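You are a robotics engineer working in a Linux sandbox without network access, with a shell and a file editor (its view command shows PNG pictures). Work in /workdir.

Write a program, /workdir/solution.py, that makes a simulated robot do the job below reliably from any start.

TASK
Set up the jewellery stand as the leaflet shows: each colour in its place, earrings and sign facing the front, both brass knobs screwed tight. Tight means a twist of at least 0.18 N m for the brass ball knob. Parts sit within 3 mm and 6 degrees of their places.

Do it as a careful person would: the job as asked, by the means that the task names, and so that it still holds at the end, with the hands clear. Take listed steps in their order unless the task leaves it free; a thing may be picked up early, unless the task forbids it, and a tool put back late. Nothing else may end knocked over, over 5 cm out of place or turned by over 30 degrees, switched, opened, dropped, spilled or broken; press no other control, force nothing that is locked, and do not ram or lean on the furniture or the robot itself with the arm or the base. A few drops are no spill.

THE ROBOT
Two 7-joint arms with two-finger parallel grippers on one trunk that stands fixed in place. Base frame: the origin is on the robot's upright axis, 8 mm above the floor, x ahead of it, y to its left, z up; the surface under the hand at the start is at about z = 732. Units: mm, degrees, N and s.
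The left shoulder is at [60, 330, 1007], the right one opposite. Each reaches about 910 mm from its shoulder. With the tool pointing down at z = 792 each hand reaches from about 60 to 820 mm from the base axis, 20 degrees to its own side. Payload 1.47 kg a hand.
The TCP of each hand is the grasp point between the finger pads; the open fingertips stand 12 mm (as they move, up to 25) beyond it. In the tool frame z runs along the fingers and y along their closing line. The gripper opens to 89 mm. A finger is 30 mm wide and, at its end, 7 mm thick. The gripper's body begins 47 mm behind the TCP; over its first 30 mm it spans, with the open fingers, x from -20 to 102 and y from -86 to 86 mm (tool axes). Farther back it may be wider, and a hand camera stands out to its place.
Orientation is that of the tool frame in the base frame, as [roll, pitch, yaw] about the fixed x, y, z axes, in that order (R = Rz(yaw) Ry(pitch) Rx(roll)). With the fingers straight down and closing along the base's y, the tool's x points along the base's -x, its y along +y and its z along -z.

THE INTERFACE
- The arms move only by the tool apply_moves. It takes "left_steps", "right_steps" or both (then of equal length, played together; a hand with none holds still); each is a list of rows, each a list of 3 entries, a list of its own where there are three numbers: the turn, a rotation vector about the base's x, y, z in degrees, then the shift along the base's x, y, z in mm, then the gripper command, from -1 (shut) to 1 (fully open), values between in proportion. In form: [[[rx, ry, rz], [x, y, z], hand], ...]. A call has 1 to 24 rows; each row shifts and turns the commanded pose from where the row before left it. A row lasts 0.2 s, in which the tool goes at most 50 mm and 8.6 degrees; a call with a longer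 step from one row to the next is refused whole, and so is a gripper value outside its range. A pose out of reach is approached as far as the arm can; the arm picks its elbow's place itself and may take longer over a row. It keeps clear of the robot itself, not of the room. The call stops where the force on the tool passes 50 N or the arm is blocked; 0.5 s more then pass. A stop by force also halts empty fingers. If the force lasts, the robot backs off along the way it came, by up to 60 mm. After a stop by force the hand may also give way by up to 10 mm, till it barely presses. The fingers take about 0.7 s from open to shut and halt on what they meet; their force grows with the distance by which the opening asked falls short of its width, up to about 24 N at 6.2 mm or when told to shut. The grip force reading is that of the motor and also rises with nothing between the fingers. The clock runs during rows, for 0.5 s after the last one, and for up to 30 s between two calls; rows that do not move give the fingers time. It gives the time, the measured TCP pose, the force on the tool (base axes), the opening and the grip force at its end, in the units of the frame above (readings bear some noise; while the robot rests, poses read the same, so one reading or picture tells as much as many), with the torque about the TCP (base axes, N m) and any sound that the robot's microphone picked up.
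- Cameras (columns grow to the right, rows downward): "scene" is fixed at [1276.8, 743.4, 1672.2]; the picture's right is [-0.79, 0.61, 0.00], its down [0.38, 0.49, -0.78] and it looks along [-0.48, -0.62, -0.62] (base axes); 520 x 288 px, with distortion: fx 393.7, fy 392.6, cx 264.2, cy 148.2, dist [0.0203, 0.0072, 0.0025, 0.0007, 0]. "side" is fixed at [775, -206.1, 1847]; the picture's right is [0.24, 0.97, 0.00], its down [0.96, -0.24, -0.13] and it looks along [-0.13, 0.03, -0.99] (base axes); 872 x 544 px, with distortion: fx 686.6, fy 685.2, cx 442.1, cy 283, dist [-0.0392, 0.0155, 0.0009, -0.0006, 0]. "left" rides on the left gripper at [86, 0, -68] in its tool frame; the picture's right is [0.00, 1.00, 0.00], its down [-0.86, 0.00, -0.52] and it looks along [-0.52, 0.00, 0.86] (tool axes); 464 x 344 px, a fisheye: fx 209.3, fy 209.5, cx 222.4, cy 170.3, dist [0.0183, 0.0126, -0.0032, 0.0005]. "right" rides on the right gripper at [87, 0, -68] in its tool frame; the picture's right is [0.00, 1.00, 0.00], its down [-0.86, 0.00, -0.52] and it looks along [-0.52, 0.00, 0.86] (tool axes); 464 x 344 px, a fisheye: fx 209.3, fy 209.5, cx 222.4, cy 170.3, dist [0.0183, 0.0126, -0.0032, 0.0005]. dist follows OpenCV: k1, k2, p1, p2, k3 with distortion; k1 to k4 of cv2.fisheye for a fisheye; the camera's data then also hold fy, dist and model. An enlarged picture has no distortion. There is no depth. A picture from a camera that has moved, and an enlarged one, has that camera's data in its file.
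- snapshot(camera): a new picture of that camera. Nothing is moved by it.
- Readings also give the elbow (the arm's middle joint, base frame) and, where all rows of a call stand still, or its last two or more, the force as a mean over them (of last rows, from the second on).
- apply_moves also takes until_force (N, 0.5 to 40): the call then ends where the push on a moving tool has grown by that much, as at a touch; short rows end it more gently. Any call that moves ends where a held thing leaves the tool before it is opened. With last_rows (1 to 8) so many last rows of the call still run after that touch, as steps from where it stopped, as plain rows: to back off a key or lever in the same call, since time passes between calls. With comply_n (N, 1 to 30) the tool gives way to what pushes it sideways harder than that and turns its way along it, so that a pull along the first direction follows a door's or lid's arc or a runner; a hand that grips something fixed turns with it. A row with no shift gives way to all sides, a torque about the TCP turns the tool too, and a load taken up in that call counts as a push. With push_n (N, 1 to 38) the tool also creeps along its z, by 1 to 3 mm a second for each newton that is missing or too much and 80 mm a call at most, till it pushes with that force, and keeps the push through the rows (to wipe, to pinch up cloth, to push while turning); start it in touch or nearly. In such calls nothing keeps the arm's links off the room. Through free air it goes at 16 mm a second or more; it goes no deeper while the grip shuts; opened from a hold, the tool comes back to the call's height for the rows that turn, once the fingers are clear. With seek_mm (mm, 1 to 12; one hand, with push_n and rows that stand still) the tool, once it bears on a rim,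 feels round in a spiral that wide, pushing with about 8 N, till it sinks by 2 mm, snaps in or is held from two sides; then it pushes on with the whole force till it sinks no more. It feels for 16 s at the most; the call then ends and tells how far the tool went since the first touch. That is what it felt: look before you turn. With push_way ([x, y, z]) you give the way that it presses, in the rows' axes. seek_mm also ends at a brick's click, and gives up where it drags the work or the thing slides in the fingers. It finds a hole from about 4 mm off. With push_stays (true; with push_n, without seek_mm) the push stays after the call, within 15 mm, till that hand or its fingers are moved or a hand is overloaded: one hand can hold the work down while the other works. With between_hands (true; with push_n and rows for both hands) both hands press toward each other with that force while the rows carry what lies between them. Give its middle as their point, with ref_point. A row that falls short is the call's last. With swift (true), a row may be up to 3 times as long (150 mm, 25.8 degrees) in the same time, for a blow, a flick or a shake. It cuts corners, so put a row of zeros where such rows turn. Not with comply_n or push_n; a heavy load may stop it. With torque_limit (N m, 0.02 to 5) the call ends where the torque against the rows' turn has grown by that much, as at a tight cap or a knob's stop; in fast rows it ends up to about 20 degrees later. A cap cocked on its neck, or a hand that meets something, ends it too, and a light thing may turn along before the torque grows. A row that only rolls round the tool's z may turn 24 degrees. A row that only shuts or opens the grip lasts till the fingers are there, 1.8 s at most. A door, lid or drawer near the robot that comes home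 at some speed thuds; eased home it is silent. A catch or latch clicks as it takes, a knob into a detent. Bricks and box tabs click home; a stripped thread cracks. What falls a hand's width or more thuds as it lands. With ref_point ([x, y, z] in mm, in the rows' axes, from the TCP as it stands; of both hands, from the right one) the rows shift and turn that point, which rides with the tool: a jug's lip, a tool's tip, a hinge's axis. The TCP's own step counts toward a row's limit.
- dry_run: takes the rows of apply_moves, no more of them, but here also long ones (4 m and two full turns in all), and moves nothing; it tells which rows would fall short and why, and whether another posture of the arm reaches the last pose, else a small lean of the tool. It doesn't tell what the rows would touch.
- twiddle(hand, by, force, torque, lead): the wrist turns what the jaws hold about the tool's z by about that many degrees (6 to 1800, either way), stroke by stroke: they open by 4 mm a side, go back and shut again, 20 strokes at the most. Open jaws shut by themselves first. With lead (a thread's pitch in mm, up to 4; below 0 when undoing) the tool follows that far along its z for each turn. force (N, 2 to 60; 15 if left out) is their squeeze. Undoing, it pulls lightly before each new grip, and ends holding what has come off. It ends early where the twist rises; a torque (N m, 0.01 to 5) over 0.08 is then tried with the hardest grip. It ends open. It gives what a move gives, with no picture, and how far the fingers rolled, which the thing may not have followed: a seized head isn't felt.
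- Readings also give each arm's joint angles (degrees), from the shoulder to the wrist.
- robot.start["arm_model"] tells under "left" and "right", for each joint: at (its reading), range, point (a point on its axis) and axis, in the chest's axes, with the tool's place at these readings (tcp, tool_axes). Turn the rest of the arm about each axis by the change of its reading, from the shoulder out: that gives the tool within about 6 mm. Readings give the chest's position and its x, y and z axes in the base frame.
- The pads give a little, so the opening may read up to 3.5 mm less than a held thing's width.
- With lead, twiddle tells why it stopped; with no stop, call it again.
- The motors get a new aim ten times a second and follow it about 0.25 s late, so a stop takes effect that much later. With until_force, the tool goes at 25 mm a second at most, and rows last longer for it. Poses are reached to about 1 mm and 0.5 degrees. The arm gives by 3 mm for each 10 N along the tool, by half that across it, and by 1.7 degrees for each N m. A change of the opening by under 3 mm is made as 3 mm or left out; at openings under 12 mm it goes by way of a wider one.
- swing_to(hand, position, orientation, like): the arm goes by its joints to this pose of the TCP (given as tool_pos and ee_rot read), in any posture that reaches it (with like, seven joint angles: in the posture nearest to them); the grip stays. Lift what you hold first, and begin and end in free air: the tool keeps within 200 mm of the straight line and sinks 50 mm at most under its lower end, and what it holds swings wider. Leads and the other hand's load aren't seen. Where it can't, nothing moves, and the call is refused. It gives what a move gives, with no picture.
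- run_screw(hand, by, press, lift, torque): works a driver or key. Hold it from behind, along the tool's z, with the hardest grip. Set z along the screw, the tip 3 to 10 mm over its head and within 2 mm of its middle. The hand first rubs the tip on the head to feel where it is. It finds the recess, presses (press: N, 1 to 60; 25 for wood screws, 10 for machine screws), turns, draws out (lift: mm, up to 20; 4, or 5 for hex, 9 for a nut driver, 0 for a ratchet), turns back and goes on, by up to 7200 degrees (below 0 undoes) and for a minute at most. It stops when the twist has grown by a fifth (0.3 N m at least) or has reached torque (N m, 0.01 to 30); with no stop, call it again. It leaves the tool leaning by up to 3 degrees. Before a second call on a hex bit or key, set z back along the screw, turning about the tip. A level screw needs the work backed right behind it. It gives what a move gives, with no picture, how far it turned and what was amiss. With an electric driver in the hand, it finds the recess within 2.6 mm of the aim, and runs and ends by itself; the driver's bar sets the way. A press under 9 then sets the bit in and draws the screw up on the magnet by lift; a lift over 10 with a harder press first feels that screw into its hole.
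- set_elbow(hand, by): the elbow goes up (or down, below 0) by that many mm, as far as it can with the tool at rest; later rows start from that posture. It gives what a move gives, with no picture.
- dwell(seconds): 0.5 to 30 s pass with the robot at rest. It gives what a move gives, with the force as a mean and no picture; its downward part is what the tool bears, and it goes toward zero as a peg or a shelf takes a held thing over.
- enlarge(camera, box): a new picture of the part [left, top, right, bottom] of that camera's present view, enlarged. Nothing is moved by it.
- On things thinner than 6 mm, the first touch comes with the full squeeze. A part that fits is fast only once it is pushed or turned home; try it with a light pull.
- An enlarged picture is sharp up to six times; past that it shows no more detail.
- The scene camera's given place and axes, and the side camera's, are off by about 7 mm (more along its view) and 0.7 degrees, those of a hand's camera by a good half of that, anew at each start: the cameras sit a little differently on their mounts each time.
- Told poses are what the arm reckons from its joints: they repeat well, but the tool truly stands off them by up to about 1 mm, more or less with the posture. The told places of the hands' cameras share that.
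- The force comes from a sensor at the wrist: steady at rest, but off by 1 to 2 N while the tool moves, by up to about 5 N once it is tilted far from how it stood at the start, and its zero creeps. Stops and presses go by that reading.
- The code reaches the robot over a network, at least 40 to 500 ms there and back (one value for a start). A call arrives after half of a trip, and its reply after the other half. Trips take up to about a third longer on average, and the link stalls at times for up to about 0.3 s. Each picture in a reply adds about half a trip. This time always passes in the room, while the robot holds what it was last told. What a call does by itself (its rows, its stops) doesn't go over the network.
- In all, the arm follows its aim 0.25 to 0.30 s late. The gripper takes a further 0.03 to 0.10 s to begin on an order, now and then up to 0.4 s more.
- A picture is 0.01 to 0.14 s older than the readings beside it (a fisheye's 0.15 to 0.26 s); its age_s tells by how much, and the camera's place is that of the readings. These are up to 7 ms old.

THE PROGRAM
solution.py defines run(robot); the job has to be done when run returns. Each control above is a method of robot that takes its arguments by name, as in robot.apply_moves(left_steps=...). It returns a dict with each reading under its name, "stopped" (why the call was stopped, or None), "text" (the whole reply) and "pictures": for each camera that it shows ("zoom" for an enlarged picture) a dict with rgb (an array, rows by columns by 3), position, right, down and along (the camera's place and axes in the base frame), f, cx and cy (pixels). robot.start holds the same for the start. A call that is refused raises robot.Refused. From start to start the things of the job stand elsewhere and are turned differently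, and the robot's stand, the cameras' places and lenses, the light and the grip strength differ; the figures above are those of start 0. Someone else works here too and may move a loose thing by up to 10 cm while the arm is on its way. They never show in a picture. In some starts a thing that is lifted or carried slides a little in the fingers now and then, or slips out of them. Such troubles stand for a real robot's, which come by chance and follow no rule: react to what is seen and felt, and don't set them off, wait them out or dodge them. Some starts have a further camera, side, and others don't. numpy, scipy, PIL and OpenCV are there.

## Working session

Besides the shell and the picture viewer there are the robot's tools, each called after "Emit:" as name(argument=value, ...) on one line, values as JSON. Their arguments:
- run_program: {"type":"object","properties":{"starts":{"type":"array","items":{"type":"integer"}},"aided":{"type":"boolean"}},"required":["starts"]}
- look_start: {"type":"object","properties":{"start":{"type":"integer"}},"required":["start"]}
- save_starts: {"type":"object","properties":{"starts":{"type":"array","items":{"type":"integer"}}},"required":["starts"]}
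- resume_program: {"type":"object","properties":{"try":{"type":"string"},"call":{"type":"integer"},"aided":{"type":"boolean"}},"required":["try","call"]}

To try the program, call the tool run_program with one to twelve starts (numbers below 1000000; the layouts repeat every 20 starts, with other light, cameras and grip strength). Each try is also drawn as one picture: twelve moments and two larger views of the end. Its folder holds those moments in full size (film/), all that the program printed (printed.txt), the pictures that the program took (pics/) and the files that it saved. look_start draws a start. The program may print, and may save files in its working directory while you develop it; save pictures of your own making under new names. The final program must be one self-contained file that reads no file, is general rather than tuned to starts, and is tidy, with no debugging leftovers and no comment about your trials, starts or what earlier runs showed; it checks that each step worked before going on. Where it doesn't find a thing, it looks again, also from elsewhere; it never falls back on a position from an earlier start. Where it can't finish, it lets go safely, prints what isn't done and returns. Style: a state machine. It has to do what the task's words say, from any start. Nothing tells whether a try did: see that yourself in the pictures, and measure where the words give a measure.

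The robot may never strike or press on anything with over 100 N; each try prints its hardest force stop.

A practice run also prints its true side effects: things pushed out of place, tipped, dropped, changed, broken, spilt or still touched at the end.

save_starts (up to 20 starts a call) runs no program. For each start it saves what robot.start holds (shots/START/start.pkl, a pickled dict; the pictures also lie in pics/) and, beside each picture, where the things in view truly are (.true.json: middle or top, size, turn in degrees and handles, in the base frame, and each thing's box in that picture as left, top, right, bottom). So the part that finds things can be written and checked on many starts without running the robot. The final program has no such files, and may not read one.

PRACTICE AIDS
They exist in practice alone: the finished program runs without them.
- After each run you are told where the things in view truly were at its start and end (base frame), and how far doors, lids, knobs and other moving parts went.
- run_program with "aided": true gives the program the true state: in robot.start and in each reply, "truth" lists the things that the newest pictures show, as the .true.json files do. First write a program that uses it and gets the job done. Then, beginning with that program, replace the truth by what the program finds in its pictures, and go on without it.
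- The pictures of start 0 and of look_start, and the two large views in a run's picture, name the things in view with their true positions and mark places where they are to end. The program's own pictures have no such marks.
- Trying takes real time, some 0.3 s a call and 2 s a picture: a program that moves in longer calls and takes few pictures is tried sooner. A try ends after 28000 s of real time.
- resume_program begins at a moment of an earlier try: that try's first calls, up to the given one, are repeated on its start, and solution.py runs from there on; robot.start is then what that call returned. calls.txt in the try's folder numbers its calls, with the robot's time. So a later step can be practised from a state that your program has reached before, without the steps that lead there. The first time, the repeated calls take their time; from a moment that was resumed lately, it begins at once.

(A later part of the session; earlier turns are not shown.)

```bash
cd /workdir && cat src/20_kit.py; cat src/35_scene.py
```

```text
# ---------------------------------------------------------------------------
# The kit. In each thing's own frame x is its front and z = 0 its underside.
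# ---------------------------------------------------------------------------

OPEN = 88.9
NOMINAL_TABLE = 738.0
PLINTH_TOP, TRAY_TOP, RAIL_TOP = 24.0, 16.0, 24.0
POST_FLOOR, SLOT_FLOOR, POCKET_FLOOR, TRAY_POST_FLOOR, TRAY_SLOT_FLOOR = 9.5, 12.0, 18.0, 4.0, 5.0
POST_SHOULDER, POST_HEIGHT, BRIDGE_THICKNESS, PEG, COLLAR_TOP = 86.3, 106.6, 12.0, 9.0, 20.0
KNOB_WIDTH, THREAD_TURNS = 25, 6
POST_X, POST_YS = -66.0, (-122.0, 122.0)
CONE_YS = (-62.0, 0.0, 62.0)
SLOT_X, SLOT_YS = -4.0, (-75.0, 0.0, 75.0)
FRONT_X, POCKET_YS, SIGN_Y = 60.0, (-110.0, -40.0, 30.0), 106.0
TRAY_POST_YS, TRAY_CONE_YS = (-116.0, -56.0), (5.0, 60.0, 115.0)
TRAY_SLOT_X, TRAY_SLOT_YS = -74.8, (-88.0, 0.0, 88.0)

# The leaflet's colours, from left to right as seen from the front.
LEAFLET_COLOURS = {
    "ring": ("gold", "red", "teal"),
    "card": ("pink", "blue", "yellow"),
    "pad": ("green", "purple", "orange"),
}

# Hue, its tolerance, and the range of saturation, in light that makes the trays neutral.
COLOURS = {
    "gold": (44, 14, 0.22, 1.1), "walnut": (23, 10, 0.22, 0.62), "orange": (25, 10, 0.55, 1.1),
    "yellow": (48, 12, 0.4, 1.1), "green": (132, 16, 0.3, 1.1), "teal": (176, 18, 0.1, 1.1),
    "blue": (213, 16, 0.16, 1.1), "purple": (274, 20, 0.22, 1.1), "pink": (355, 20, 0.11, 0.5),
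    "red": (359, 10, 0.33, 1.1), "grey": (0, 999, -1, 0.1), "black": (0, 999, -1, 0.3),
    "cream": (0, 999, -1, 0.16),
}


def finger_tip(opening):
    """How far the fingertips stand beyond the TCP; their links swing out as they close."""
    return np.sqrt(55.0 ** 2 - (opening / 2 - 9.0) ** 2) - 29.9


@functools.lru_cache(maxsize=None)
def hand_shape(opening, whole=True):
    """The gripper in the tool frame: the whole of it, or only what its own camera sees."""
    shape, tip, half = Shape(), finger_tip(opening), opening / 2
    knuckle = np.interp(opening, [0, 45, OPEN], [53, 73, 87])
    profile = [(15.7, -40), (15.7, -3), (14.8, -0.9), (12.7, 0)]
    for side in (-1, 1):
        shape.piece([[sign * x, side * (half + y), tip + z] for x, z in profile for sign in (-1, 1) for y in (0, 7)])
        shape.box((-7.5, 7.5), (side * (half + 6), side * (half + 14)), (tip - 40, tip - 6), edges=False)
        shape.box((-15, 15), (side * (half + 2), side * (half + 19)), (tip - 56, tip - 38), edges=False)
        shape.box((-10, 10), (side * (half + 10), side * (half + 35)), (tip - 75, tip - 50), edges=False)
        shape.box((-7, 7), (side * 30, side * knuckle), (-90, tip - 60), edges=False)
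    shape.box((-24, 24), (-53, 53), (-85, -47), edges=False).box((-37, 37), (-51, 51), (-150, -85), edges=False)
    if whole:
        shape.box((-58, -30), (-20, 20), (-122, -76), edges=False).box((37, 75), (-6, 6), (-125, -88), edges=False)
        shape.box((74, 110), (-14, 14), (-96, -60), edges=False)
    return shape


def finger_shape(opening):
    """The fingers with the edges that they show to the hand camera."""
    shape, tip, half = Shape(1.0), finger_tip(opening), opening / 2 + 0.1
    for side in (-1, 1):
        shape.box((-14, 14), (side * (half + 1), side * (half + 6)), (tip - 30, tip - 2), edges=False)
        shape.line([-15.1, side * half, tip - 32], [-15.1, side * half, tip - 4.5])
        shape.line([-12, side * half, tip - 0.8], [12, side * half, tip - 0.8])
        shape.line([15.6, side * (half + 7), tip - 18], [15.6, side * (half + 7), tip - 4.5])
        shape.line([14.7, side * (half + 2.5), tip - 0.9], [14.7, side * (half + 6.5), tip - 0.9], 0.4)
        shape.line([7.5, side * (half + 14), tip - 28], [7.5, side * (half + 14), tip - 12])
    return shape


def plinth_shape():
    shape = Shape(2.5).box((-95, 95), (-150, 150), (0, PLINTH_TOP), edges=False)
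    shape.oblong(0, 0, PLINTH_TOP, 190, 300, 5.0).oblong(FRONT_X, SIGN_Y, PLINTH_TOP, 6.1, 61.1)
    for x, ys, size in ((POST_X, POST_YS, (16.5, 16.5)), (SLOT_X, SLOT_YS, (5.5, 53)), (FRONT_X, POCKET_YS, (43, 43))):
        for y in ys:
            shape.oblong(x, y, PLINTH_TOP, *size)
    return shape


def leaflet_shape():
    """The leaning sheet, with its origin in the middle of its lower edge, and the prop behind it."""
    rounding = 2 * unit([way for way in itertools.product((-1, 0, 1), repeat=3) if any(way)])
    sheet = np.vstack([rounding + [-2, y, z] for y in (-208, 208) for z in (2, 298)])
    shape = Shape(8.0).piece(apply(turn(-30 * Y), sheet))
    shape.loop(apply(turn(-30 * Y), [[0, -210, 3], [0, 210, 3], [0, 210, 300], [0, -210, 300]]))
    return shape.piece([[x, y, z] for x, z in ((-6, 0), (-200, 0), (-200, 5), (-135, 215)) for y in (-205, 205)])


def bridge_shape():
    shape = Shape(1.2).box((-21, 21), (-140, 140), (0, BRIDGE_THICKNESS), spacing=3.0)
    for radius, ys in ((3.85, POST_YS), (4.2, CONE_YS)):
        for y in ys:
            shape.rim(radius, BRIDGE_THICKNESS, y=y)
    return shape


def knob_shape():
    shape = Shape(1.5).lathe((12.65, 0.4), (12.65, 11), (12, 12), rims=(0, 1, 2)).lathe((9, 12), (5, 14), rims=(0,))
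    return shape.lathe((5, 14), (5, 17), rims=()).lathe((5, 17), (8, 20), (8, 24), (4.5, 27.2), (1, 29.5), rims=(1, 2))


def ring_shape():
    shape, outer, inner = Shape(1.5), circle(11.65, 0, 16), circle(9.35, 0, 16)
    for i in range(16):
        wall = np.array([outer[i - 1], outer[i], inner[i - 1], inner[i]])
        shape.piece(np.vstack([wall, wall + 7.6 * Z]))
    shape.rounds.append(((11.65, 0.5), (11.65, 7.5)))
    return shape.rim(11.65, 0.55).rim(11.65, 7.6).rim(9.15, 0).rim(9.15, 8.45)


def plate_shape(thickness, width, height):
    """An upright plate. Its short edges weigh more, since only they show where it ends when it is seen edge-on."""
    shape = Shape(2.0).box((-thickness / 2, thickness / 2), (-width / 2, width / 2), (0, height))
    for y, z in itertools.product((-width / 2, width / 2), (0, height)):
        shape.line([-0.6, y, z], [0.6, y, z], 0.12)
    return shape


def card_shape():
    shape = plate_shape(2.4, 50, 64)
    for y in (-11, 11):
        shape.ball([4.75, y, 30.8], 3.5).ball([2.6, y, 45.3], 1.6)
    return shape.trimmed([4.75], (-12, -10, 10, 12), (27.4, 34.2))


def pad_shape():
    shape = Shape(2.0).box((-19.9, 19.9), (-19.9, 19.9), (0, 15.7)).rim(3.8, 18.8)
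    shape.piece(np.vstack([circle(10.5, 15.7, 8), circle(9, 17.5, 8)]))
    for middle in circle(8.55, 19.5, 4):
        shape.ball(middle, 2.15)
    return shape.trimmed((-5, 0, 5), (-4, 4), [17.6])


def sign_shape():
    shape = plate_shape(3, 58, 52).loop([[1.5, -26, 17], [1.5, 26, 17], [1.5, 26, 49], [1.5, -26, 49]])
    return shape.trimmed([1.5], (-22, 0, 22), (20, 32, 46))


def frame_tray_shape():
    shape = Shape(2.5).box((-100, 100), (-150, 150), (0, TRAY_TOP), spacing=6.0)
    for y in TRAY_CONE_YS:
        shape.rim(4.6, TRAY_TOP, POST_X, y)
    for y in TRAY_POST_YS:
        shape.oblong(POST_X, y, TRAY_TOP, 16.5, 16.5)
    for y in (-90, 90):
        shape.box((35, 89), (y - 5, y + 5), (TRAY_TOP, RAIL_TOP), edges=False)
    return shape


def jewellery_tray_shape():
    shape = Shape(4.0).box((-110, 110), (-135, 135), (0, TRAY_TOP), spacing=6.0)
    for y in TRAY_SLOT_YS:
        shape.oblong(TRAY_SLOT_X, y, TRAY_TOP, 3.4, 54.4)
    return shape


SHAPES = {
    "plinth": plinth_shape(),
    "leaflet": leaflet_shape(),
    "frame tray": frame_tray_shape(),
    "jewellery tray": jewellery_tray_shape(),
    "post": Shape(1.2).box((-6.9, 6.9), (-6.9, 6.9), (0, POST_SHOULDER), spacing=2.5)
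                      .lathe((3, POST_SHOULDER), (3, POST_HEIGHT)),
    "bridge": bridge_shape(),
    "knob": knob_shape(),
    "cone": Shape(1.5).lathe((12.5, PEG), (12.5, COLLAR_TOP)).lathe((8.25, COLLAR_TOP), (3, 53))
                      .lathe((3.8, 0.5), (3.8, PEG)),
    "ring": ring_shape(),
    "card": card_shape(),
    "pad": pad_shape(),
    "sign": sign_shape(),
}
BOARDS = ("plinth", "frame tray", "jewellery tray")

# The turn about its own z after which a part looks the same; 0 for round parts.
SYMMETRY = {"post": 90, "bridge": 180, "knob": 0, "cone": 0, "ring": 0, "card": 360, "pad": 90, "sign": 360}

# The ways in which a loose part rests: its tilt about its own y, and the turn after which that looks the same.
RESTS = {
    "post": ((0, 90), (90, 360)),
    "bridge": ((0, 180), (90, 180)),
    "knob": ((0, 0), (90, 360), (112, 360)),
    "cone": ((0, 0), (106, 360)),
    "ring": ((0, 0), (90, 180)),
    "card": ((-90, 360), (101, 360), (78, 360)),
    "pad": ((0, 90), (90, 360), (180, 90)),
    "sign": ((-90, 360), (90, 360)),
}
STANDING, SLOTTED = ("knob", "ring", "pad"), ("card", "sign")
SLOT_PLAY = 5.5  # The angle by which a card or the sign can lean in its slot.

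# Where the plinth and the trays hold parts: the board, and the place in its frame.
BRIDGE_TOP = POST_FLOOR + POST_SHOULDER + BRIDGE_THICKNESS
PLACES = {
    "post": [(POST_X, y, POST_FLOOR) for y in POST_YS],
    "bridge": [(POST_X, 0, POST_FLOOR + POST_SHOULDER)],
    "knob": [(POST_X, y, BRIDGE_TOP) for y in POST_YS],
    "cone": [(POST_X, y, BRIDGE_TOP - PEG) for y in CONE_YS],
    "ring": [(POST_X, y, BRIDGE_TOP - PEG + COLLAR_TOP) for y in CONE_YS],
    "card": [(SLOT_X, y, SLOT_FLOOR) for y in SLOT_YS],
    "pad": [(FRONT_X, y, POCKET_FLOOR) for y in POCKET_YS],
    "sign": [(FRONT_X, SIGN_Y, SLOT_FLOOR)],
}
# What each part is set on or into, how far above its place it begins to engage, and from where on it counts as home.
FITS = {"post": ("plinth", 14, 4), "bridge": ("plinth", 21, 4), "knob": ("post", 9, 6.3), "cone": ("bridge", PEG, 3.5),
        "ring": ("cone", 33, 6), "card": ("plinth", 12, 6), "pad": ("plinth", 5, 2.5), "sign": ("plinth", 12, 6)}
TRAY_SEATS = {
    "post": [(POST_X, y, TRAY_POST_FLOOR) for y in TRAY_POST_YS],
    "bridge": [(62, 0, RAIL_TOP)],
    "cone": [(POST_X, y, TRAY_TOP - PEG) for y in TRAY_CONE_YS + TRAY_POST_YS],
    "card": [(TRAY_SLOT_X, y, TRAY_SLOT_FLOOR) for y in TRAY_SLOT_YS],
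    "sign": [(-12, 86, TRAY_SLOT_FLOOR)],
}
# ---------------------------------------------------------------------------
# The scene: where things are, and how they are found in pictures
# ---------------------------------------------------------------------------

SURE, LIKELY, FAINT = 0.6, 0.45, 0.3


@dataclass(eq=False)
class Thing:
    kind: str
    colour: str
    pose: np.ndarray = None

    @property
    def shape(self):
        return SHAPES[self.kind]

    @property
    def middle(self):
        return apply(self.pose, self.shape.middle)

    def __str__(self):
        return f"{self.colour} {self.kind}"


def centred(shape, orientation, point):
    """The pose with that orientation that has the shape's middle at the point."""
    return shift(*(point - apply(orientation, shape.middle))) @ orientation


@functools.lru_cache(maxsize=None)
def attitudes(kind, leaning):
    """The orientations in which to look for a part: those in which it rests, or all that there are."""
    def round_trip(period, step):
        return np.linspace(0, period, max(1, round(period / step)), endpoint=False)

    if leaning:
        return [turn(yaw * Z) @ turn(tilt * Y) @ turn(spin * Z) for tilt in range(10, 180, 20)
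                for yaw in round_trip(360, 20 / np.sin(np.radians(tilt))) for spin in round_trip(SYMMETRY[kind], 22)]
    step = np.clip(np.degrees(4 / SHAPES[kind].radius), 4, 20)
    return [turn(yaw * Z) @ turn(tilt * Y) for tilt, period in RESTS[kind] for yaw in round_trip(period, step)]


class Scene:
    def __init__(self):
        self.table = NOMINAL_TABLE
        self.fixed = {kind: Thing(kind, "grey" if "tray" in kind else "cream") for kind in (*BOARDS, "leaflet")}
        self.plinth, self.leaflet = self.fixed["plinth"], self.fixed["leaflet"]
        self.boards = [self.fixed[kind] for kind in BOARDS]
        kinds = {"post": ["gold"] * 2, "bridge": ["walnut"], "knob": ["gold"] * 2, "cone": ["grey"] * 3,
                 **LEAFLET_COLOURS, "sign": ["black"]}
        self.parts = [Thing(kind, colour) for kind, colours in kinds.items() for colour in colours]

    def known(self, *but):
        return [t for t in (*self.fixed.values(), *self.parts) if t.pose is not None and t not in but]

    def solids(self, *but):
        return [(thing.shape, thing.pose) for thing in self.known(*but)]

    def without(self, *parts):
        scene = copy.copy(self)
        scene.parts = [part for part in self.parts if part not in parts]
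        return scene

    @property
    def row(self):
        """The plinth's frame, turned round if need be so that its x points away from the robot."""
        return self.plinth.pose @ turn(180 * Z * (self.plinth.pose[0, 0] < 0))

    def places(self, kind):
        """The poses in which the stand holds parts of a kind."""
        return [self.plinth.pose @ shift(*place) for place in PLACES[kind]]

    def is_built_in(self, part):
        return part.pose is not None and any(norm((place - part.pose)[:3, 3]) < 7 for place in self.places(part.kind))

    def borne(self, kind, place):
        """Whether the part that bears a place on the stand is there already."""
        return FITS[kind][0] == "plinth" or any(
            part.kind == FITS[kind][0] and self.is_built_in(part)
            and part.shape.distance(apply(inverse(part.pose), place[None, :3, 3]))[0] < 7 for part in self.parts)

    def tray_of(self, kind):
        return self.fixed["frame tray" if kind in ("post", "bridge", "knob", "cone") else "jewellery tray"]

    def tray_seats(self, kind):
        """The poses in which their tray holds parts of a kind."""
        return [self.tray_of(kind).pose @ shift(*place) for place in TRAY_SEATS.get(kind, ())]

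    def seat_of(self, kind, pose):
        """The seat in which a part with this pose sits, or None."""
        return next((seat for seat in self.tray_seats(kind) + self.places(kind) if norm((seat - pose)[:3, 3]) < 6), None)

    def ground(self, points):
        """The height of the table, tray or plinth under each point."""
        heights = np.full(len(points), self.table)
        for board in self.known(self.leaflet, *self.parts):
            local = apply(inverse(board.pose), points)
            for corners in board.shape.corners:
                over = ((local > corners.min(0)) & (local < corners.max(0)))[:, :2].all(1)
                heights[over] = board.pose[2, 3] + corners[:, 2].max()
        return heights

    def board_under(self, pose):
        return next((board for board in self.boards
                     if (np.abs(apply(inverse(board.pose), pose[:3, 3])) < board.shape.half_size)[:2].all()), None)

    def gap_below(self, shape, pose):
        points = apply(pose, np.vstack([shape.cloud, shape.points]))
        return float((points[:, 2] - self.ground(points)).min())

    def landings(self, shape, orientation, picture, ray):
        """The poses along a line of sight in which a shape touches the table, a tray or the plinth."""
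        lowest = self.table - apply(centred(shape, orientation, np.zeros(3)), shape.cloud)[:, 2].min()
        poses = [centred(shape, orientation, picture.at_height(ray, lowest + level))
                 for level in np.arange(0, PLINTH_TOP + 1, 2)]
        return [pose for pose in poses if abs(self.gap_below(shape, pose)) < 1.5] or poses[:1]

    def tidied(self, thing, pose):
        """The plainest of the poses that look the same: flat on the ground if nearly so, a round part's y level."""
        shape = thing.shape
        if thing.kind in ("ring", "bridge") and pose[2, 2] < 0:
            pose = pose @ turn(180 * Y, shape.middle)
        if tilt_of(pose) < 60 / shape.radius and thing.kind in STANDING:
            pose = turn(swing(pose[:3, 2], Z), apply(pose, shape.middle)) @ pose
        seat = self.seat_of(thing.kind, pose)
        height = self.gap_below(shape, pose) if seat is None else (pose - seat)[2, 3]
        if abs(height) < 2.4:
            pose = shift(z=-height) @ pose
        if SYMMETRY[thing.kind]:
            return pose
        board = min(self.boards, key=lambda b: b.shape.distance(apply(inverse(b.pose), pose[None, :3, 3]))[0])
        level = np.cross(Z, pose[:3, 2]) if tilt_of(pose) > 8 else board.pose[:3, 1]
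        return pose @ turn((heading(level @ pose[:3, :3]) - 90) * Z)

    def rate(self, thing, pose, pictures):
        """How well the pictures bear out that a thing has this pose (0 to 1)."""
        solids = self.solids(thing)
        scores, weights = np.transpose([likeness(p, thing.shape, thing.colour, pose, solids) for p in pictures])
        return float(scores @ weights / max(weights.sum(), 0.5))

    def overlaps(self, thing, pose):
        points = apply(pose, thing.shape.middle + 0.8 * (thing.shape.points - thing.shape.middle))
        return any((shape.distance(apply(inverse(place), points)) < 0).mean() > 0.3
                   for shape, place in self.solids(thing, *self.boards))

    def find_fixed(self, thing, pictures, middle, reach, yaws):
        """Look for the plinth, a tray or the leaflet. Returns how well the best pose is borne out, and that pose."""
        shape, guesses = thing.shape, []
        middle = np.array([*middle[:2], self.table + shape.middle[2]])
        for picture in pictures:
            finder = Finder(picture, middle, reach + shape.radius, 4.0)
            slid = [(*finder.slide(shape, thing.colour, centred(shape, turn(yaw * Z), middle), reach), yaw)
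                    for yaw in yaws]
            guesses += [centred(shape, turn(yaw * Z), picture.at_height(ray, middle[2]))
                        for _, ray, yaw in sorted(slid, key=lambda entry: -entry[0])[:2]]
        solids, rise = self.solids(thing), 20 if thing is self.plinth else 2
        poses = [fit(pictures, shape, guess, solids, 16, rise) for guess in guesses]
        if thing is self.plinth:
            poses += [pose @ turn(180 * Z) for pose in poses]

        def support(pose):
            scores, counts = np.transpose([edge_support(p, shape, fit([p], shape, pose, solids, 4, 10, 1), solids)
                                           for p in pictures])
            return float(scores @ counts / max(counts.sum(), 120))

        return max(((support(pose), pose) for pose in poses), key=lambda entry: entry[0])

    def find_leaflet(self, pictures):
        """Look for the leaflet, which stands between the robot and the plinth."""
        shape = self.leaflet.shape

        def support(pose, slack):
            scores, counts = np.transpose([edge_support(picture, shape, pose, [], slack) for picture in pictures])
            return float(scores @ counts / max(counts.sum(), 60))

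        guesses = [self.row @ shift(x, y) @ turn(yaw * Z) for x in range(-230, -110, 20)
                   for y in range(-120, 121, 30) for yaw in (-8, 0, 8)]
        guesses.sort(key=lambda pose: -support(pose, 8))
        poses = [fit(pictures, shape, guess, [], 16, 0.1) for guess in guesses[:8]]
        return max(((support(pose, 2), pose) for pose in poses), key=lambda entry: entry[0])

    def guesses(self, thing, picture, middle, reach, orientations, spots):
        """Scores and rough poses of a loose part that a picture may show within reach mm of a point."""
        shape, found = thing.shape, []
        middle, near = np.array([*middle[:2], self.table + TRAY_TOP]), max(18.0, 0.8 * shape.radius)
        finder = Finder(picture, middle, reach + shape.radius, max(1.0, shape.radius / 60),
                        self.solids(thing, *self.boards))
        for pixel in finder.spots(thing.colour, near, spots):
            point = picture.at_height(finder.view.ray(pixel), middle[2] + 5)
            slid = [(*finder.slide(shape, thing.colour, centred(shape, o, point), near), o) for o in orientations]
            slid.sort(key=lambda entry: -entry[0])
            least = 0.8 * slid[0][0]
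            for _ in range(3):
                found += slid[:1]
                slid = [entry for entry in slid if entry[0] > least and angle(entry[2][:3, 2], found[-1][2][:3, 2]) > 35]
        found.sort(key=lambda entry: -entry[0])
        distinct = [(score, ray, o) for rank, (score, ray, o) in enumerate(found)
                    if not any(angle(ray, other) < 0.7 and angle(o[:3, 2], p[:3, 2]) < 10 for _, other, p in found[:rank])]
        return [(score, pose) for score, ray, orientation in distinct[:8]
                for pose in self.landings(shape, orientation, picture, ray)]

    def best_of(self, thing, poses, pictures):
        rated = [(self.rate(thing, pose, pictures), pose) for pose in poses if not self.overlaps(thing, pose)]
        return max(rated, key=lambda entry: entry[0], default=(0.0, None))

    def find_in(self, thing, pictures, seat):
        """Look for a part in a seat, in which it has some play. Returns the best rating and its pose."""
        guesses = [seat] + [shift(z=5) @ seat] * (thing.kind == "knob")
        for side in (1, -1) * (thing.kind in SLOTTED):
            guesses += [seat @ turn(side * SLOT_PLAY * Y, 5 * Z), seat @ shift(0, 2 * side, 5.7) @ turn(12 * side * X)]
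        return self.best_of(thing, [fit(pictures, thing.shape, guess, self.solids(thing), near, 0.7, 1.5, 3.0)
                                    for guess in guesses for near in (1.6, 4)], pictures)

    def refind(self, thing, picture):
        """Rate a part where it was just seen, and correct its pose, though not along the line of sight."""
        spin, tilt = 3 if SYMMETRY[thing.kind] else 0.01, 0.3 if thing.kind in SLOTTED else 0.01
        pose = fit([picture], thing.shape, thing.pose, self.solids(thing), 2.5, 0.01, tilt, spin)
        sight = unit(picture.eye - thing.middle)
        along = (apply(pose, thing.shape.middle) - thing.middle) @ sight
        return self.rate(thing, pose, [picture]), shift(*-along * sight[:2]) @ pose

    def find_seated(self, thing, pictures, middle, reach):
        """Look for a part in the seats near a point. Returns the best rating and its pose."""
        return max((self.find_in(thing, pictures, seat) for seat in self.tray_seats(thing.kind) + self.places(thing.kind)
                    if norm((seat[:3, 3] - middle)[:2]) < reach and not self.overlaps(thing, seat)),
                   key=lambda entry: entry[0], default=(0.0, None))

    def turned_round(self, thing, pictures):
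        """Whether the pictures show a card or the sign facing the other way than its pose says."""
        rating = self.rate(thing, thing.pose, pictures)
        return SYMMETRY[thing.kind] == 360 and self.rate(thing, thing.pose @ turn(180 * Z), pictures) > 1.12 * rating

    def find_loose(self, thing, pictures, middle, reach, leaning=False):
        """Look for a part that rests, or leans on something, near a point. Returns the best rating and its pose."""
        spots, solids = 3 if leaning else 30 if thing.colour in ("grey", "black") else 8, self.solids(thing)
        guesses = [guess for picture in pictures
                   for guess in self.guesses(thing, picture, middle, reach, attitudes(thing.kind, leaning), spots)]
        guesses = [pose for _, pose in sorted(guesses, key=lambda entry: -entry[0])]
        level = [fit(pictures, thing.shape, pose, solids, 2.5, 0.7, 1.0) for pose in guesses[:12] if not leaning]
        tilted = [fit(pictures, thing.shape, pose, solids, 4, 3.0, 12.0) for pose in guesses[:12 if leaning else 3]]
        return self.best_of(thing, level + tilted, pictures)

    def find(self, thing, pictures, middle, reach):
        """Look for a part within reach mm of a point, in the likelier poses first. Returns a rating and the pose."""
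        best = self.find_seated(thing, pictures, middle, reach)
        for leaning, enough in ((False, LIKELY), (True, SURE)):
            if best[0] > enough:
                break
            score, pose = self.find_loose(thing, pictures, middle, reach, leaning)
            if score > best[0] + 0.04 * leaning:
                best = score, pose
        return best

    def room(self, shape, pose, *but, most=12.0):
        """The gap between a shape and the table and the things on it, measured up to most mm."""
        gap = min(most, apply(pose, shape.cloud)[:, 2].min() - self.table)
        for thing in self.known(*but):
            doubt = 4.0 * (thing is self.leaflet)
            if gap > -1:
                gap = gap_between((shape, pose), (thing.shape, thing.pose), gap + doubt) - doubt
        return gap

    def in_the_way(self, part, poses):
        """The other parts that a part would touch in any of these poses, except those that it is built onto."""
        return [other for other in self.known(part, *self.fixed.values())
                if (other.kind == part.kind or not self.is_built_in(other))
                and any(gap_between((part.shape, pose), (other.shape, other.pose), 3) < 3 for pose in poses)]

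    def overshadowed(self):
        """The low parts beside the plinth, which the finished frame would make hard to reach."""
        return [part for part in self.known(*self.fixed.values()) if not self.board_under(part.pose)
                and apply(part.pose, part.shape.cloud)[:, 2].max() < self.table + PLINTH_TOP + 1
                and gap_between((part.shape, part.pose), (self.plinth.shape, self.plinth.pose), 45) < 45]

    def room_for_balls(self, middles, radii, *but):
        """The same for each of several sets of balls."""
        points = middles.reshape(-1, 3)
        gaps = [points[:, 2] - self.table] + [
            thing.shape.distance(apply(inverse(thing.pose), points)) if thing.shape.radius > 50
            else norm(points - thing.middle) - thing.shape.radius for thing in self.known(*but)]
        return (np.min(gaps, axis=0).reshape(middles.shape[:2]) - radii).min(1)

    def anchor(self, board, pictures, *but):
        """Measure a board afresh and shift what lies on it along. Returns that shift, or None if the board is gone."""
        solids = self.solids(board)
        pose = fit(pictures, board.shape, board.pose, solids, 6, 3 if board is self.plinth else 0.01, spin=2)
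        if max(edge_support(picture, board.shape, pose, solids)[0] for picture in pictures) < LIKELY:
            return None
        change = pose @ inverse(board.pose)
        for thing in [board] + [part for part in self.known(*self.fixed.values(), *but) if self.board_under(part.pose) is board]:
            thing.pose = change @ thing.pose
        return change

    def true_place(self, kind, place, pictures):
        """A place on the stand, corrected for the play of the part that bears it."""
        bearer = FITS[kind][0]
        if bearer == "plinth":
            return place
        drawn = min(self.places(bearer), key=lambda pose: norm((pose - place)[:3, 3]))
        solids = self.solids(*(part for part in self.parts if part.kind == bearer))
        return fit(pictures, SHAPES[bearer], drawn, solids, 1.6, 0.01, spin=0.5) @ inverse(drawn) @ place

    def calibrate(self, cameras, views, finger_views):
        """Measure how the cameras sit on the hands, together with the place of the plinth."""
        def nudge(values):
            return shift(*values[:3]) @ turn(values[3:6])

        def as_seen(picture, pose_of):
            first, eye = 6 * cameras.index(picture.camera), picture.pose
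            return lambda values: eye @ inverse(nudge(values[first:])) @ inverse(eye) @ pose_of(values)

        def plinth_pose(values):
            return shift(*values[12:15]) @ self.plinth.pose @ turn(values[15] * Z)

        for reach in (6, 1.6):
            sights = [(view, self.plinth.shape, as_seen(view, plinth_pose), self.solids(self.plinth)) for view in views]
            sights += [(view, finger_shape(view.opening), as_seen(view, lambda _, tool=view.tool: tool), None)
                       for view in finger_views]
            result = adjust(sights, [4, 4, 4, 0.6, 0.6, 0.6] * 2 + [10, 10, 10, 2], reach)
            for index, camera in enumerate(cameras):
                camera.mount = camera.mount @ nudge(result[6 * index:])
            self.plinth.pose = plinth_pose(result)
        self.table = self.plinth.pose[2, 3]
        for tray in self.boards[1:]:
            tray.pose[2, 3] = self.table
            tray.pose = fit(views, tray.shape, tray.pose, self.solids(tray), 10, 0.01)

    def balance_colours(self, picture):
        """Take the camera's colour cast from the nearer tray, which is plain grey."""
        tray = min(self.boards[1:], key=lambda board: norm(board.middle - picture.eye))
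        points = apply(tray.pose, list(itertools.product(range(-90, 91, 10), range(-120, 121, 10), [TRAY_TOP])))
        grey = np.maximum(np.median(sample(picture.rgb, picture.project(points)[None])[0], axis=0), 1)
        picture.camera.gains = np.float32(grey[1] / grey)
```

```bash
cd /workdir && cat src/50_plan.py src/55_look.py
```

```text
# ---------------------------------------------------------------------------
# Planning: which hand takes a part how, and where it is set down on the way
# ---------------------------------------------------------------------------

LEAST_ROOM = 0.9
HOVER = 45.0

# How parts are pinched: the part's tilt as in RESTS, the height of the pinched spot along its z, the
# closing axis, the width, how far the fingers reach down past that spot, and a cost.
PINCHES = {
    "post": [(0, 74, Y, 14, 14, 0), (90, 58, Y, 14, 5.5, 1)],
    "bridge": [(0, 7, X, 42, 5.6, 0)],
    "knob": [(0, 8.5, Y, KNOB_WIDTH, 6, 0), (0, 22, Y, 16, 4.5, 3), (100, 6.3, Y, KNOB_WIDTH, 8, 1)],
    "cone": [(0, 16, Y, 25, 5.5, 0), (0, 32, Y, 14, 6, 5), (106, 14.5, Y, 25, 9, 1)],
    "ring": [(0, 5.5, Y, 23, 4.2, 0), (50, 4, Y, 23, 5, 1), (90, 4, Y, 23, 6, 1)],
    "card": [(0, 58, X, 2.4, 8, 0), (0, 61, X, 2.4, 5, 0.5)],
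    "pad": [(0, 12, Y, 39.6, 5.5, 0), (90, 8, Y, 39.6, 4, 1), (180, 6, Y, 39.6, 6, 1)],
    "sign": [(0, 42, Y, 58, 12, 0), (0, 44, X, 3, 10, 12)],
}
# How far from the middle of the pads the pinched spot may be.
ASIDES = {"bridge": (8, 16), "card": (8, 16), "pad": (9, 17, 24), "sign": (9, 18)}

# The tilts from which a part falls onto its base when it is let go.
RIGHTING = {"cone": (18, 28, 36), "knob": (15, 30), "ring": (15, 30, 45), "pad": (20, 40, 55)}


@dataclass(eq=False)
class Grasp:
    pose: np.ndarray
    width: float
    cost: float = 0.0
    plain: bool = False
    axial: bool = False


@dataclass(eq=False)
class Station:
    """A place for a part: the pose in which it comes to rest, and those in which it may be taken or let go."""

    pose: np.ndarray
    variants: list
    seat: bool = False
    goal: bool = False


@dataclass
class Reach:
    """A way to reach a station: which of its variants, as seen from its pose, and how far the fingers open."""

    cost: float
    station: Station
    variant: np.ndarray
    opening: float


@dataclass
class Move:
    """A hand's move with a part, which it carries or, with its fingertips on top, drags."""

    hand: Hand
    grasp: Grasp
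    pick: Reach
    put: Reach
    drags: bool = False

    @property
    def cost(self):
        return self.grasp.cost + self.pick.cost + self.put.cost


@functools.lru_cache(maxsize=None)
def grasps(kind):
    """The poses of the tool in a part's frame: at several leans, with the part at the pads' middle or sides."""
    result, leans = [], both_ways(range(7, 50, 6 if kind in ("card", "pad", "sign") else 10))
    for tilt, height, across, width, below, cost in PINCHES[kind]:
        sides, tip = (0, 180) if tilt or SYMMETRY[kind] == 360 else (0,), finger_tip(width)
        pad = np.array(list(itertools.product(np.arange(-14.5, 15), [width / 2 - 0.6], tip - np.arange(0.5, 38))))
        for side, lean, aside in itertools.product(sides, leans, both_ways(ASIDES.get(kind, (5, 9.5)))):
            sine, cosine = np.sin(np.radians(lean)), np.cos(np.radians(lean))
            depth = (below - 12.7 * abs(sine) - aside * sine - 3 * (1 - cosine)) / cosine
            tool = pointing_down([0, 0, 0], heading(across) - 90 + side, lean) @ shift(-aside, 0, depth - tip)
            tool = shift(z=height) @ turn(-tilt * Y) @ tool
            if SYMMETRY[kind]:
                area = (SHAPES[kind].distance(apply(tool, pad)) < 0).sum()
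                firm, frailty = area > 24, 50 / max(area, 1) + 1.2 * abs(aside) / SHAPES[kind].radius
            else:
                firm, frailty = depth > (2.5 if tilt else 0.8), 0.06 * abs(aside) + 1.5 * max(0, 1 - depth * cosine / below)
            if firm:
                result.append(Grasp(tool, width, cost + frailty, not cost, not (lean or aside)))
    return result


class Planner:
    """Finds the next move of a part. It shuns the pairs of hand and grasp that have failed before."""

    def __init__(self, scene, hands, part, failed=()):
        self.scene, self.hands, self.part, self.kind, self.failed = scene, hands, part, part.kind, failed
        self.source = self.station(part.pose, step=6, seat=scene.seat_of(part.kind, part.pose) is not None)
        self.candidates = functools.lru_cache(maxsize=None)(self.within_reach)
        self.reach = functools.lru_cache(maxsize=None)(self.best_reach)

    def station(self, pose, cost=0.0, step=15, **flags):
        return Station(pose, [(turn(yaw * Z), cost) for yaw in range(0, 360, SYMMETRY[self.kind] or step)], **flags)

    def righting(self, pose):
        """A station at which the part may also be let go tilted, to fall onto its base."""
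        station, base = self.station(pose), self.part.shape.corners[0]
        for yaw, tilt, spin in itertools.product(range(0, 360, SYMMETRY[self.kind] or 30), RIGHTING[self.kind],
                                                 range(0, 360, SYMMETRY[self.kind] or 360)):
            tilted = turn(yaw * Z) @ turn(tilt * Y, base[:, 2].min() / 2 * Z) @ turn(spin * Z)
            lift = base[:, 2].min() - apply(tilted, base if self.kind == "cone" else self.part.shape.cloud)[:, 2].min()
            station.variants += [(shift(z=lift + fall) @ tilted, (tilt / 25) ** 2 + fall / 3) for fall in (1, 4, 8)]
        return station

    def free_seats(self):
        """Stations at the empty seats in the part's tray and on the stand."""
        scene, kind, stations = self.scene, self.kind, []
        sockets = np.array([seat[:2, 3] for seat in scene.tray_seats("post")])
        on_stand = {"bridge": [], "knob": [], "card": scene.places("card") + scene.places("sign")}.get(kind)
        for cost, seats in ((1 + 3 * (kind == "card"), scene.tray_seats(kind)),
                            (0, [p for p in scene.places(kind) if scene.borne(kind, p)] if on_stand is None else on_stand)):
            for seat in seats:
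                if not scene.in_the_way(self.part, way_into(kind, seat)):
                    wide = kind == "cone" and norm(sockets - seat[:2, 3]).min() < 1
                    stations.append(self.righting(seat) if wide else self.station(seat, cost, seat=True))
        return stations

    def clear_spots(self):
        """Poses on the table, the trays and the plinth with level, bare ground all round."""
        scene, radius = self.scene, self.part.shape.radius + 3
        marks = np.vstack([apply(board.pose, np.vstack([board.shape.points, board.shape.skin])) for board in scene.boards])
        for x, y in itertools.product((-200, -160, -120, -72, -28, 18, 60), range(-560, 561, 40)):
            point = apply(scene.row, [x, y, 0])
            point[2] = scene.ground(point[None])[0]
            if norm((marks - point)[:, :2]).min() > radius and all(
                    thing.shape.distance(apply(inverse(thing.pose), point + np.outer([10, 50, 90], Z))).min() > radius + 18
                    for thing in scene.known(self.part, *scene.boards)):
                yield shift(*point) @ turn(heading(scene.row[:3, 0]) * Z)

    def nearest_first(self, stations, *ends):
        return sorted(stations, key=lambda s: sum(norm((s.pose - end.pose)[:3, 3]) ** 1.2 for end in (self.source, *ends)))

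    def standing_spots(self):
        lying = tilt_of(self.source.pose) > 15 and self.kind in RIGHTING
        return [self.righting(pose) if lying else self.station(pose) for pose in self.clear_spots()]

    def lying_spots(self):
        """Stations at which the part lies on its side, pointing in various directions."""
        shape, spots = self.part.shape, self.nearest_first(map(self.station, self.clear_spots()))
        lying = centred(shape, turn(RESTS[self.kind][1][0] * Y), np.zeros(3))
        lying = shift(z=-apply(lying, shape.cloud)[:, 2].min()) @ lying
        return [self.station(spot.pose @ turn(yaw * Z) @ lying) for spot in spots[:40:5] for yaw in range(0, 360, 45)]

    def within_reach(self, station, hand, usable=None):
        """For each grasp: the variants of a station that the arm can reach, with their costs, the cheapest first."""
        usable = usable or [grasp for grasp in grasps(self.kind)
                            if not (station.goal and self.kind == "knob" and grasp.width < KNOB_WIDTH)]
        variants, extras = map(np.array, zip(*station.variants))
        tools = station.pose @ variants[None] @ np.array([grasp.pose for grasp in usable])[:, None]
        leans = np.degrees(np.arccos(np.clip(-tools[..., 2, 2], -1, 1)))
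        stretches = norm(tools[..., :3, 3] - 247 * tools[..., :3, 2] - hand.arm.shoulder)
        which = np.argwhere((leans < 62) & (stretches < LONGEST_STRETCH + 80) & (np.abs(tools[..., 2, 1]) < 0.55))
        result = {}
        if len(which):
            tools, leans = tools[tuple(which.T)], leans[tuple(which.T)]
            postures, strains = hand.arm.postures(tools)
            gaps = self.scene.room_for_balls(*hand.arm.balls(postures), self.part)
            costs = strains + (leans / 30) ** 2 + extras[which[:, 1]] + np.maximum(25 - gaps, 0) / 6
            costs += 4 * (self.kind in SLOTTED) * np.maximum(-tools[:, 2, 0], 0)  # A low camera sees them poorly.
            costs[gaps < 6] = np.inf
            for index in np.argsort(costs)[:np.isfinite(costs).sum()]:
                result.setdefault(usable[which[index, 0]], []).append((costs[index], variants[which[index, 1]]))
        return result

    def best_reach(self, station, hand, grasp, usable=None):
        """The cheapest way to reach a station with a grasp that leaves room for the hand, or None."""
        best = None
        for cost, variant in self.candidates(station, hand, usable).get(grasp, []):
            if best and best.cost <= cost:
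                break
            tool = station.pose @ variant @ grasp.pose
            for margin in (6, 10, 16):
                opening = max(13, round(grasp.width + margin))
                if self.scene.room(hand_shape(opening), tool, self.part, most=2) < LEAST_ROOM:
                    break
                gap = min(self.scene.room(hand_shape(opening), shift(z=z) @ tool, self.part, most=7) for z in (6, 25, HOVER))
                if gap < LEAST_ROOM or hand.arm.postures(shift(z=HOVER) @ tool)[1][0] == np.inf:
                    break
                total = cost + (16 - margin) / 10 + 4 * (1 - gap / 7) ** 2
                if not best or total < best.cost:
                    best = Reach(total, station, variant, opening)
        return best

    def carry(self, source, target):
        """The cheapest single carry from one station to another, or None."""
        best, least = None, np.inf
        for hand in self.hands:
            picks = self.candidates(source, hand, None)
            puts = self.candidates(target, hand, None) if picks else {}
            bounds = [(g.cost + picks[g][0][0] + puts[g][0][0], g) for g in picks if g in puts]
            for bound, grasp in sorted(bounds, key=lambda entry: entry[0]):
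                if least <= bound:
                    break
                pick = self.reach(source, hand, grasp)
                put = pick and self.reach(target, hand, grasp)
                if put:
                    move = Move(hand, grasp, pick, put)
                    cost = move.cost + sum(2 for other, tried in self.failed
                                           if other is hand and norm(turn_between(tried.pose, grasp.pose)) < 8)
                    if cost < least:
                        best, least = move, cost
        return best

    def first_carry(self, place):
        """The first carry of the shortest way to the part's place, or None."""
        source, goal = self.source, self.station(place, seat=True, goal=True)
        if not any(self.reach(source, hand, grasp) for hand in self.hands for grasp in self.candidates(source, hand, None)):
            return None
        direct = self.carry(source, goal)
        if direct and direct.cost < 10:
            return direct
        ways, onward = [(direct.cost - 6, direct)] if direct else [], []
        waypoints = [station for station in self.free_seats() if norm((station.pose - place)[:3, 3]) > 10]
        waypoints += self.standing_spots() if self.kind in STANDING else []
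        waypoints = [station for station in self.nearest_first(waypoints, goal)
                     if norm((station.pose - source.pose)[:3, 3]) > 10 or tilt_of(source.pose) > 15]
        for station in waypoints:
            last = self.carry(self.station(station.pose), goal)
            first = last and self.carry(source, station)
            onward += [station] if last else []
            ways += [(first.cost + last.cost, first)] if first else []
            if len(ways) >= 5 or (len(onward) >= 12 and tilt_of(source.pose) > 45):
                break
        if not ways:
            for station in self.lying_spots() if tilt_of(source.pose) > 45 else waypoints:
                first = self.carry(source, station)
                seconds = (self.carry(station, later) for later in onward[:6] if first)
                ways += [(first.cost + second.cost, first) for second in itertools.islice(filter(None, seconds), 2)]
                if len(ways) >= 8:
                    break
        return min(ways, key=lambda way: way[0])[1] if ways else None

    def carry_aside(self, solids):
        """A carry that takes the part well away from some (shape, pose) pairs and from the plinth, or None."""
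        plinth, moves = self.scene.plinth, []
        for station in self.nearest_first(self.free_seats()) + self.nearest_first(self.standing_spots()):
            solid = self.part.shape, station.pose
            if gap_between(solid, (plinth.shape, plinth.pose), 65) >= 65 \
                    and all(gap_between(solid, other, 32) >= 32 for other in solids):
                moves += filter(None, [self.carry(self.source, station)])
            if len(moves) >= 6:
                break
        return min(moves, key=lambda move: move.cost - 3 * move.put.station.seat, default=None)

    def put_down(self, hand, station):
        """A way to a station, or else to any free one, with the part as it now sits in the hand; or None."""
        grasp = Grasp(inverse(hand.grip), hand.width)
        others = self.free_seats() + (self.standing_spots() if self.kind in STANDING else [])
        return next(filter(None, (self.best_reach(one, hand, grasp, (grasp,))
                                  for one in [station, *self.nearest_first(others)])), None)

    def laid_level(self, pose):
        """The pose let down onto the ground, or None if the part might tip or catch on an edge there."""
        shape, steps = self.part.shape, np.linspace(-1, 1, 41)
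        half = np.abs(pose[2, :3]) < 0.7
        grid = np.array(list(itertools.product(*[steps if level else [0] for level in half])))
        heights = self.scene.ground(apply(pose, shape.middle + grid * (shape.half_size + 4)))
        bearing = grid[heights == heights.max()][:, half]
        drop = apply(pose, shape.cloud)[:, 2].min() - heights.max()
        if drop < -2 or max(*bearing.min(0), *-bearing.max(0)) > -0.25:
            return None
        return shift(z=-drop) @ pose

    def drag(self, place):
        """A move that drags the part toward the robot until it can be taken, or None."""
        scene, part, drags = self.scene, self.part, []
        middle, top = part.middle, apply(part.pose, part.shape.cloud)[:, 2].max()
        if self.kind in ("knob", "cone") or abs(scene.gap_below(part.shape, part.pose)) > 2:
            return None
        hand = min(self.hands, key=lambda one: norm(middle - one.arm.shoulder))
        axes = [X] if self.kind == "bridge" else np.eye(3)
        azimuth = heading(max((sign * part.pose[:3, :3] @ axis for axis in axes for sign in (1, -1)),
                              key=lambda way: way[:2] @ (middle - hand.arm.shoulder)[:2]))
        opening, outward = round(min(60, 0.8 * part.shape.radius)), turn(azimuth * Z)[:3, 0]
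        tips = apply(shift(z=-finger_tip(opening)), hand_shape(opening).corners[0]) * [1, 0, 1]
        for lean in range(0, 60, 4):
            tool = pointing_down([*middle[:2], top], azimuth, lean)
            tool = tool @ shift(*-tips[apply(tool, tips)[:, 2].argmin()]) @ shift(z=-finger_tip(opening))
            if (hand.arm.postures([tool, shift(z=HOVER) @ tool])[1] < np.inf).all():
                break
        else:
            return None
        touch = Grasp(inverse(part.pose) @ tool, opening)
        for pull, yaw in itertools.product(range(18, 190, 12), both_ways((10, 20))):
            end = self.laid_level(shift(*-pull * outward) @ turn(yaw * Z, middle) @ part.pose)
            if end is None or np.radians(abs(yaw)) * part.shape.radius > 0.6 * pull:
                continue
            blockers = scene.in_the_way(part, way_along(part.pose, end))
            cleared = scene.without(part, *blockers)
            postures, strains = hand.arm.postures(end @ touch.pose)
            if strains[0] == np.inf or cleared.room_for_balls(*hand.arm.balls(postures))[0] < 10 \
                    or any(cleared.room(hand_shape(opening), pose) < 1 for pose in straight(tool, end @ touch.pose, 15)):
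                continue
            short = Planner(cleared, self.hands, Thing(part.kind, part.colour, shift(*6 * outward) @ end))
            if short.carry(short.source, short.station(place) if self.kind == "bridge" else short.source):
                cost = (pull + abs(yaw)) / 40 + len(blockers)
                drags.append(Move(hand, touch, Reach(0, self.source, np.eye(4), opening),
                                  Reach(cost, self.station(end), np.eye(4), opening), True))
            if len(drags) >= 10:
                break
        return min(drags, key=lambda move: move.cost, default=None)

    def stroke(self, place):
        """The hand, the grasp and the run of yaws with which a knob at its place is screwed on fastest."""
        yaws, options = np.arange(0, -720, -7.5), []
        for hand, grasp in itertools.product(self.hands, [grasp for grasp in grasps(self.kind) if grasp.plain]):
            tools = [place @ turn(yaw * Z) @ grasp.pose for yaw in yaws[:48]]
            postures, strains = hand.arm.postures(tools)
            free = (strains < np.inf) & (self.scene.room_for_balls(*hand.arm.balls(postures), self.part) > 12)
            for index in np.flatnonzero(free):
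                free[index] = self.scene.room(hand_shape(grasp.width + 14), tools[index], self.part, most=1) > 0
            run = []
            for index, yaw in enumerate(yaws):
                smooth = abs(postures[index % 48, 6] - postures[index % 48 - 1, 6]) < 30
                run = (run * int(smooth) + [yaw]) * int(free[index % 48])
                options.append((len(run) * (1 + 2 * grasp.axial) - 4 * grasp.cost, hand, grasp, run))
        _, hand, grasp, run = max(options, key=lambda option: option[0])
        if len(run) < 4:
            raise Setback("no hand has room to turn the knob")
        return hand, grasp, run[::3] if grasp.axial else run


def way_into(kind, seat):
    """The poses through which a part comes down into a seat."""
    return [shift(z=z) @ seat for z in np.arange(0, FITS[kind][1] + 26, 12)]


def way_along(start, end):
    """The poses through which a part is dragged."""
    return straight(shift(z=(end - start)[2, 3]) @ start, end, 15)
# ---------------------------------------------------------------------------
# Looking round
# ---------------------------------------------------------------------------


class Lookout:
    """Takes the hand cameras to where they can see, and keeps the scene up to date."""

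    def __init__(self, scene, hands):
        self.scene, self.hands = scene, hands

    def nearest_hands(self, point):
        return sorted(self.hands, key=lambda hand: norm(point - hand.arm.shoulder) + 0.2 * norm(point - hand.tool[:3, 3]))

    def view(self, point, radius, earlier=(), *but):
        """A picture of the surroundings of a point, from another side than the earlier ones."""
        for hand, farther in itertools.product(self.nearest_hands(point), (0, 80)):
            if any(map(hand.try_travel, itertools.islice(
                    hand.viewpoints(point, max(230, 1.7 * radius) + farther, earlier, *but), 0, 30, 10))):
                hand.open(OPEN)
                return hand.zoom(point, radius)
        raise Setback("no camera gets a view of the place")

    def views(self, point, radius, count, *but):
        pictures = []
        for _ in range(count):
            pictures.append(self.view(point, radius, pictures, *but))
        return pictures

    def finger_views(self, hand):
        """Pictures of the hand's own fingers, which also tell roughly where its camera sits."""
        views = []
        for opening in (44, OPEN):
            hand.open(opening)
            hand.call("dwell", seconds=0.5)
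            views.append(hand.zoom(hand.tool[:3, 3], 0.8 * opening))
        sights = [(view, finger_shape(view.opening), lambda by, tool=view.tool: tool @ shift(*by), None) for view in views]
        hand.camera.mount = shift(*-adjust(sights, [5, 5, 5], 10)) @ hand.camera.mount
        return views

    def find_furniture(self, pictures):
        """Find the plinth, the trays and the leaflet. Returns whether all of them were found."""
        scene = self.scene
        for thing in scene.fixed.values():
            thing.pose = None
        score, scene.plinth.pose = scene.find_fixed(scene.plinth, pictures, [680, 0], 320, range(0, 360, 4))
        if score < LIKELY:
            return False
        scene.table, yaws = scene.plinth.pose[2, 3], heading(scene.row[:3, 0]) + np.arange(-40, 41, 4)
        for tray, side in zip(scene.boards[1:], (-1, 1)):
            score, tray.pose = scene.find_fixed(tray, pictures, apply(scene.row, 350 * side * Y), 140, yaws)
            tray.pose[2, 3] = scene.table
            if score < 0.7 * LIKELY:
                return False
        score, scene.leaflet.pose = scene.find_leaflet(pictures)
        return score > 0.7 * LIKELY

    def survey(self):
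        """Find everything on the table, and calibrate the cameras on the way."""
        scene, overviews, fingers = self.scene, [], []
        for x, y in ((620, 300), (600, 200), (560, 400)):
            for hand in self.hands:
                hand.go(straight(hand.tool, pointing_down([x, y * hand.sign, 1095], -10 * hand.sign, 20)))
                fingers += self.finger_views(hand)
                overviews.append(hand.snapshot())
                hand.go(straight(hand.tool, hand.tool @ turn(-90 * hand.sign * Z)))
                overviews.append(hand.snapshot())
                hand.go(straight(hand.tool, hand.rest))
            if self.find_furniture(overviews):
                break
        else:
            raise Setback("the plinth, its trays and the leaflet were not all found")
        close = {board.kind: self.views(board.middle - 20 * X, 215, 2) for board in scene.boards[::-1]}
        scene.calibrate([hand.camera for hand in self.hands], sum(close.values(), overviews), fingers)
        scene.leaflet.pose = scene.find_leaflet(overviews)[1]
        for picture in overviews:
            scene.balance_colours(picture)
        for part in scene.parts:
            part.pose = None
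        for part in sorted(scene.parts, key=lambda part: (part.colour == "grey", -part.shape.radius)):
            tray = scene.tray_of(part.kind)
            score, pose = max(scene.find(part, close[tray.kind], tray.middle, 250),
                              scene.find_seated(part, close["plinth"], scene.plinth.middle, 170), key=lambda found: found[0])
            if score > FAINT:
                part.pose = scene.tidied(part, pose)

    def locate(self, part):
        """Measure the pose of a part from nearby. Returns whether it is about where it was thought to be."""
        scene = self.scene
        pictures = self.views(part.middle, part.shape.radius + 30, 2, part)
        score, pose = scene.find(part, pictures, part.middle, 25)
        if score < 0.9 * LIKELY:
            return False
        part.pose = scene.tidied(part, pose)
        if scene.turned_round(part, pictures):
            part.pose = part.pose @ turn(180 * Z)
        return True

    def search(self, part):
        """Look for a part round where it was last seen, and then all over the table."""
        scene = self.scene
        last = scene.tray_of(part.kind).middle if part.pose is None else part.middle
        last[2] = scene.table + TRAY_TOP
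        patches = apply(scene.row, list(itertools.product((-70, 130), range(-480, 481, 240), [TRAY_TOP])))
        for middle in [last, *sorted(patches, key=lambda patch: norm(patch - last))]:
            part.pose = None
            score, part.pose = scene.find(part, self.views(middle, 170, 2), middle, 150)
            if score > FAINT and self.locate(part):
                return
        part.pose = None
        raise Setback(f"the {part} is nowhere to be seen")
```

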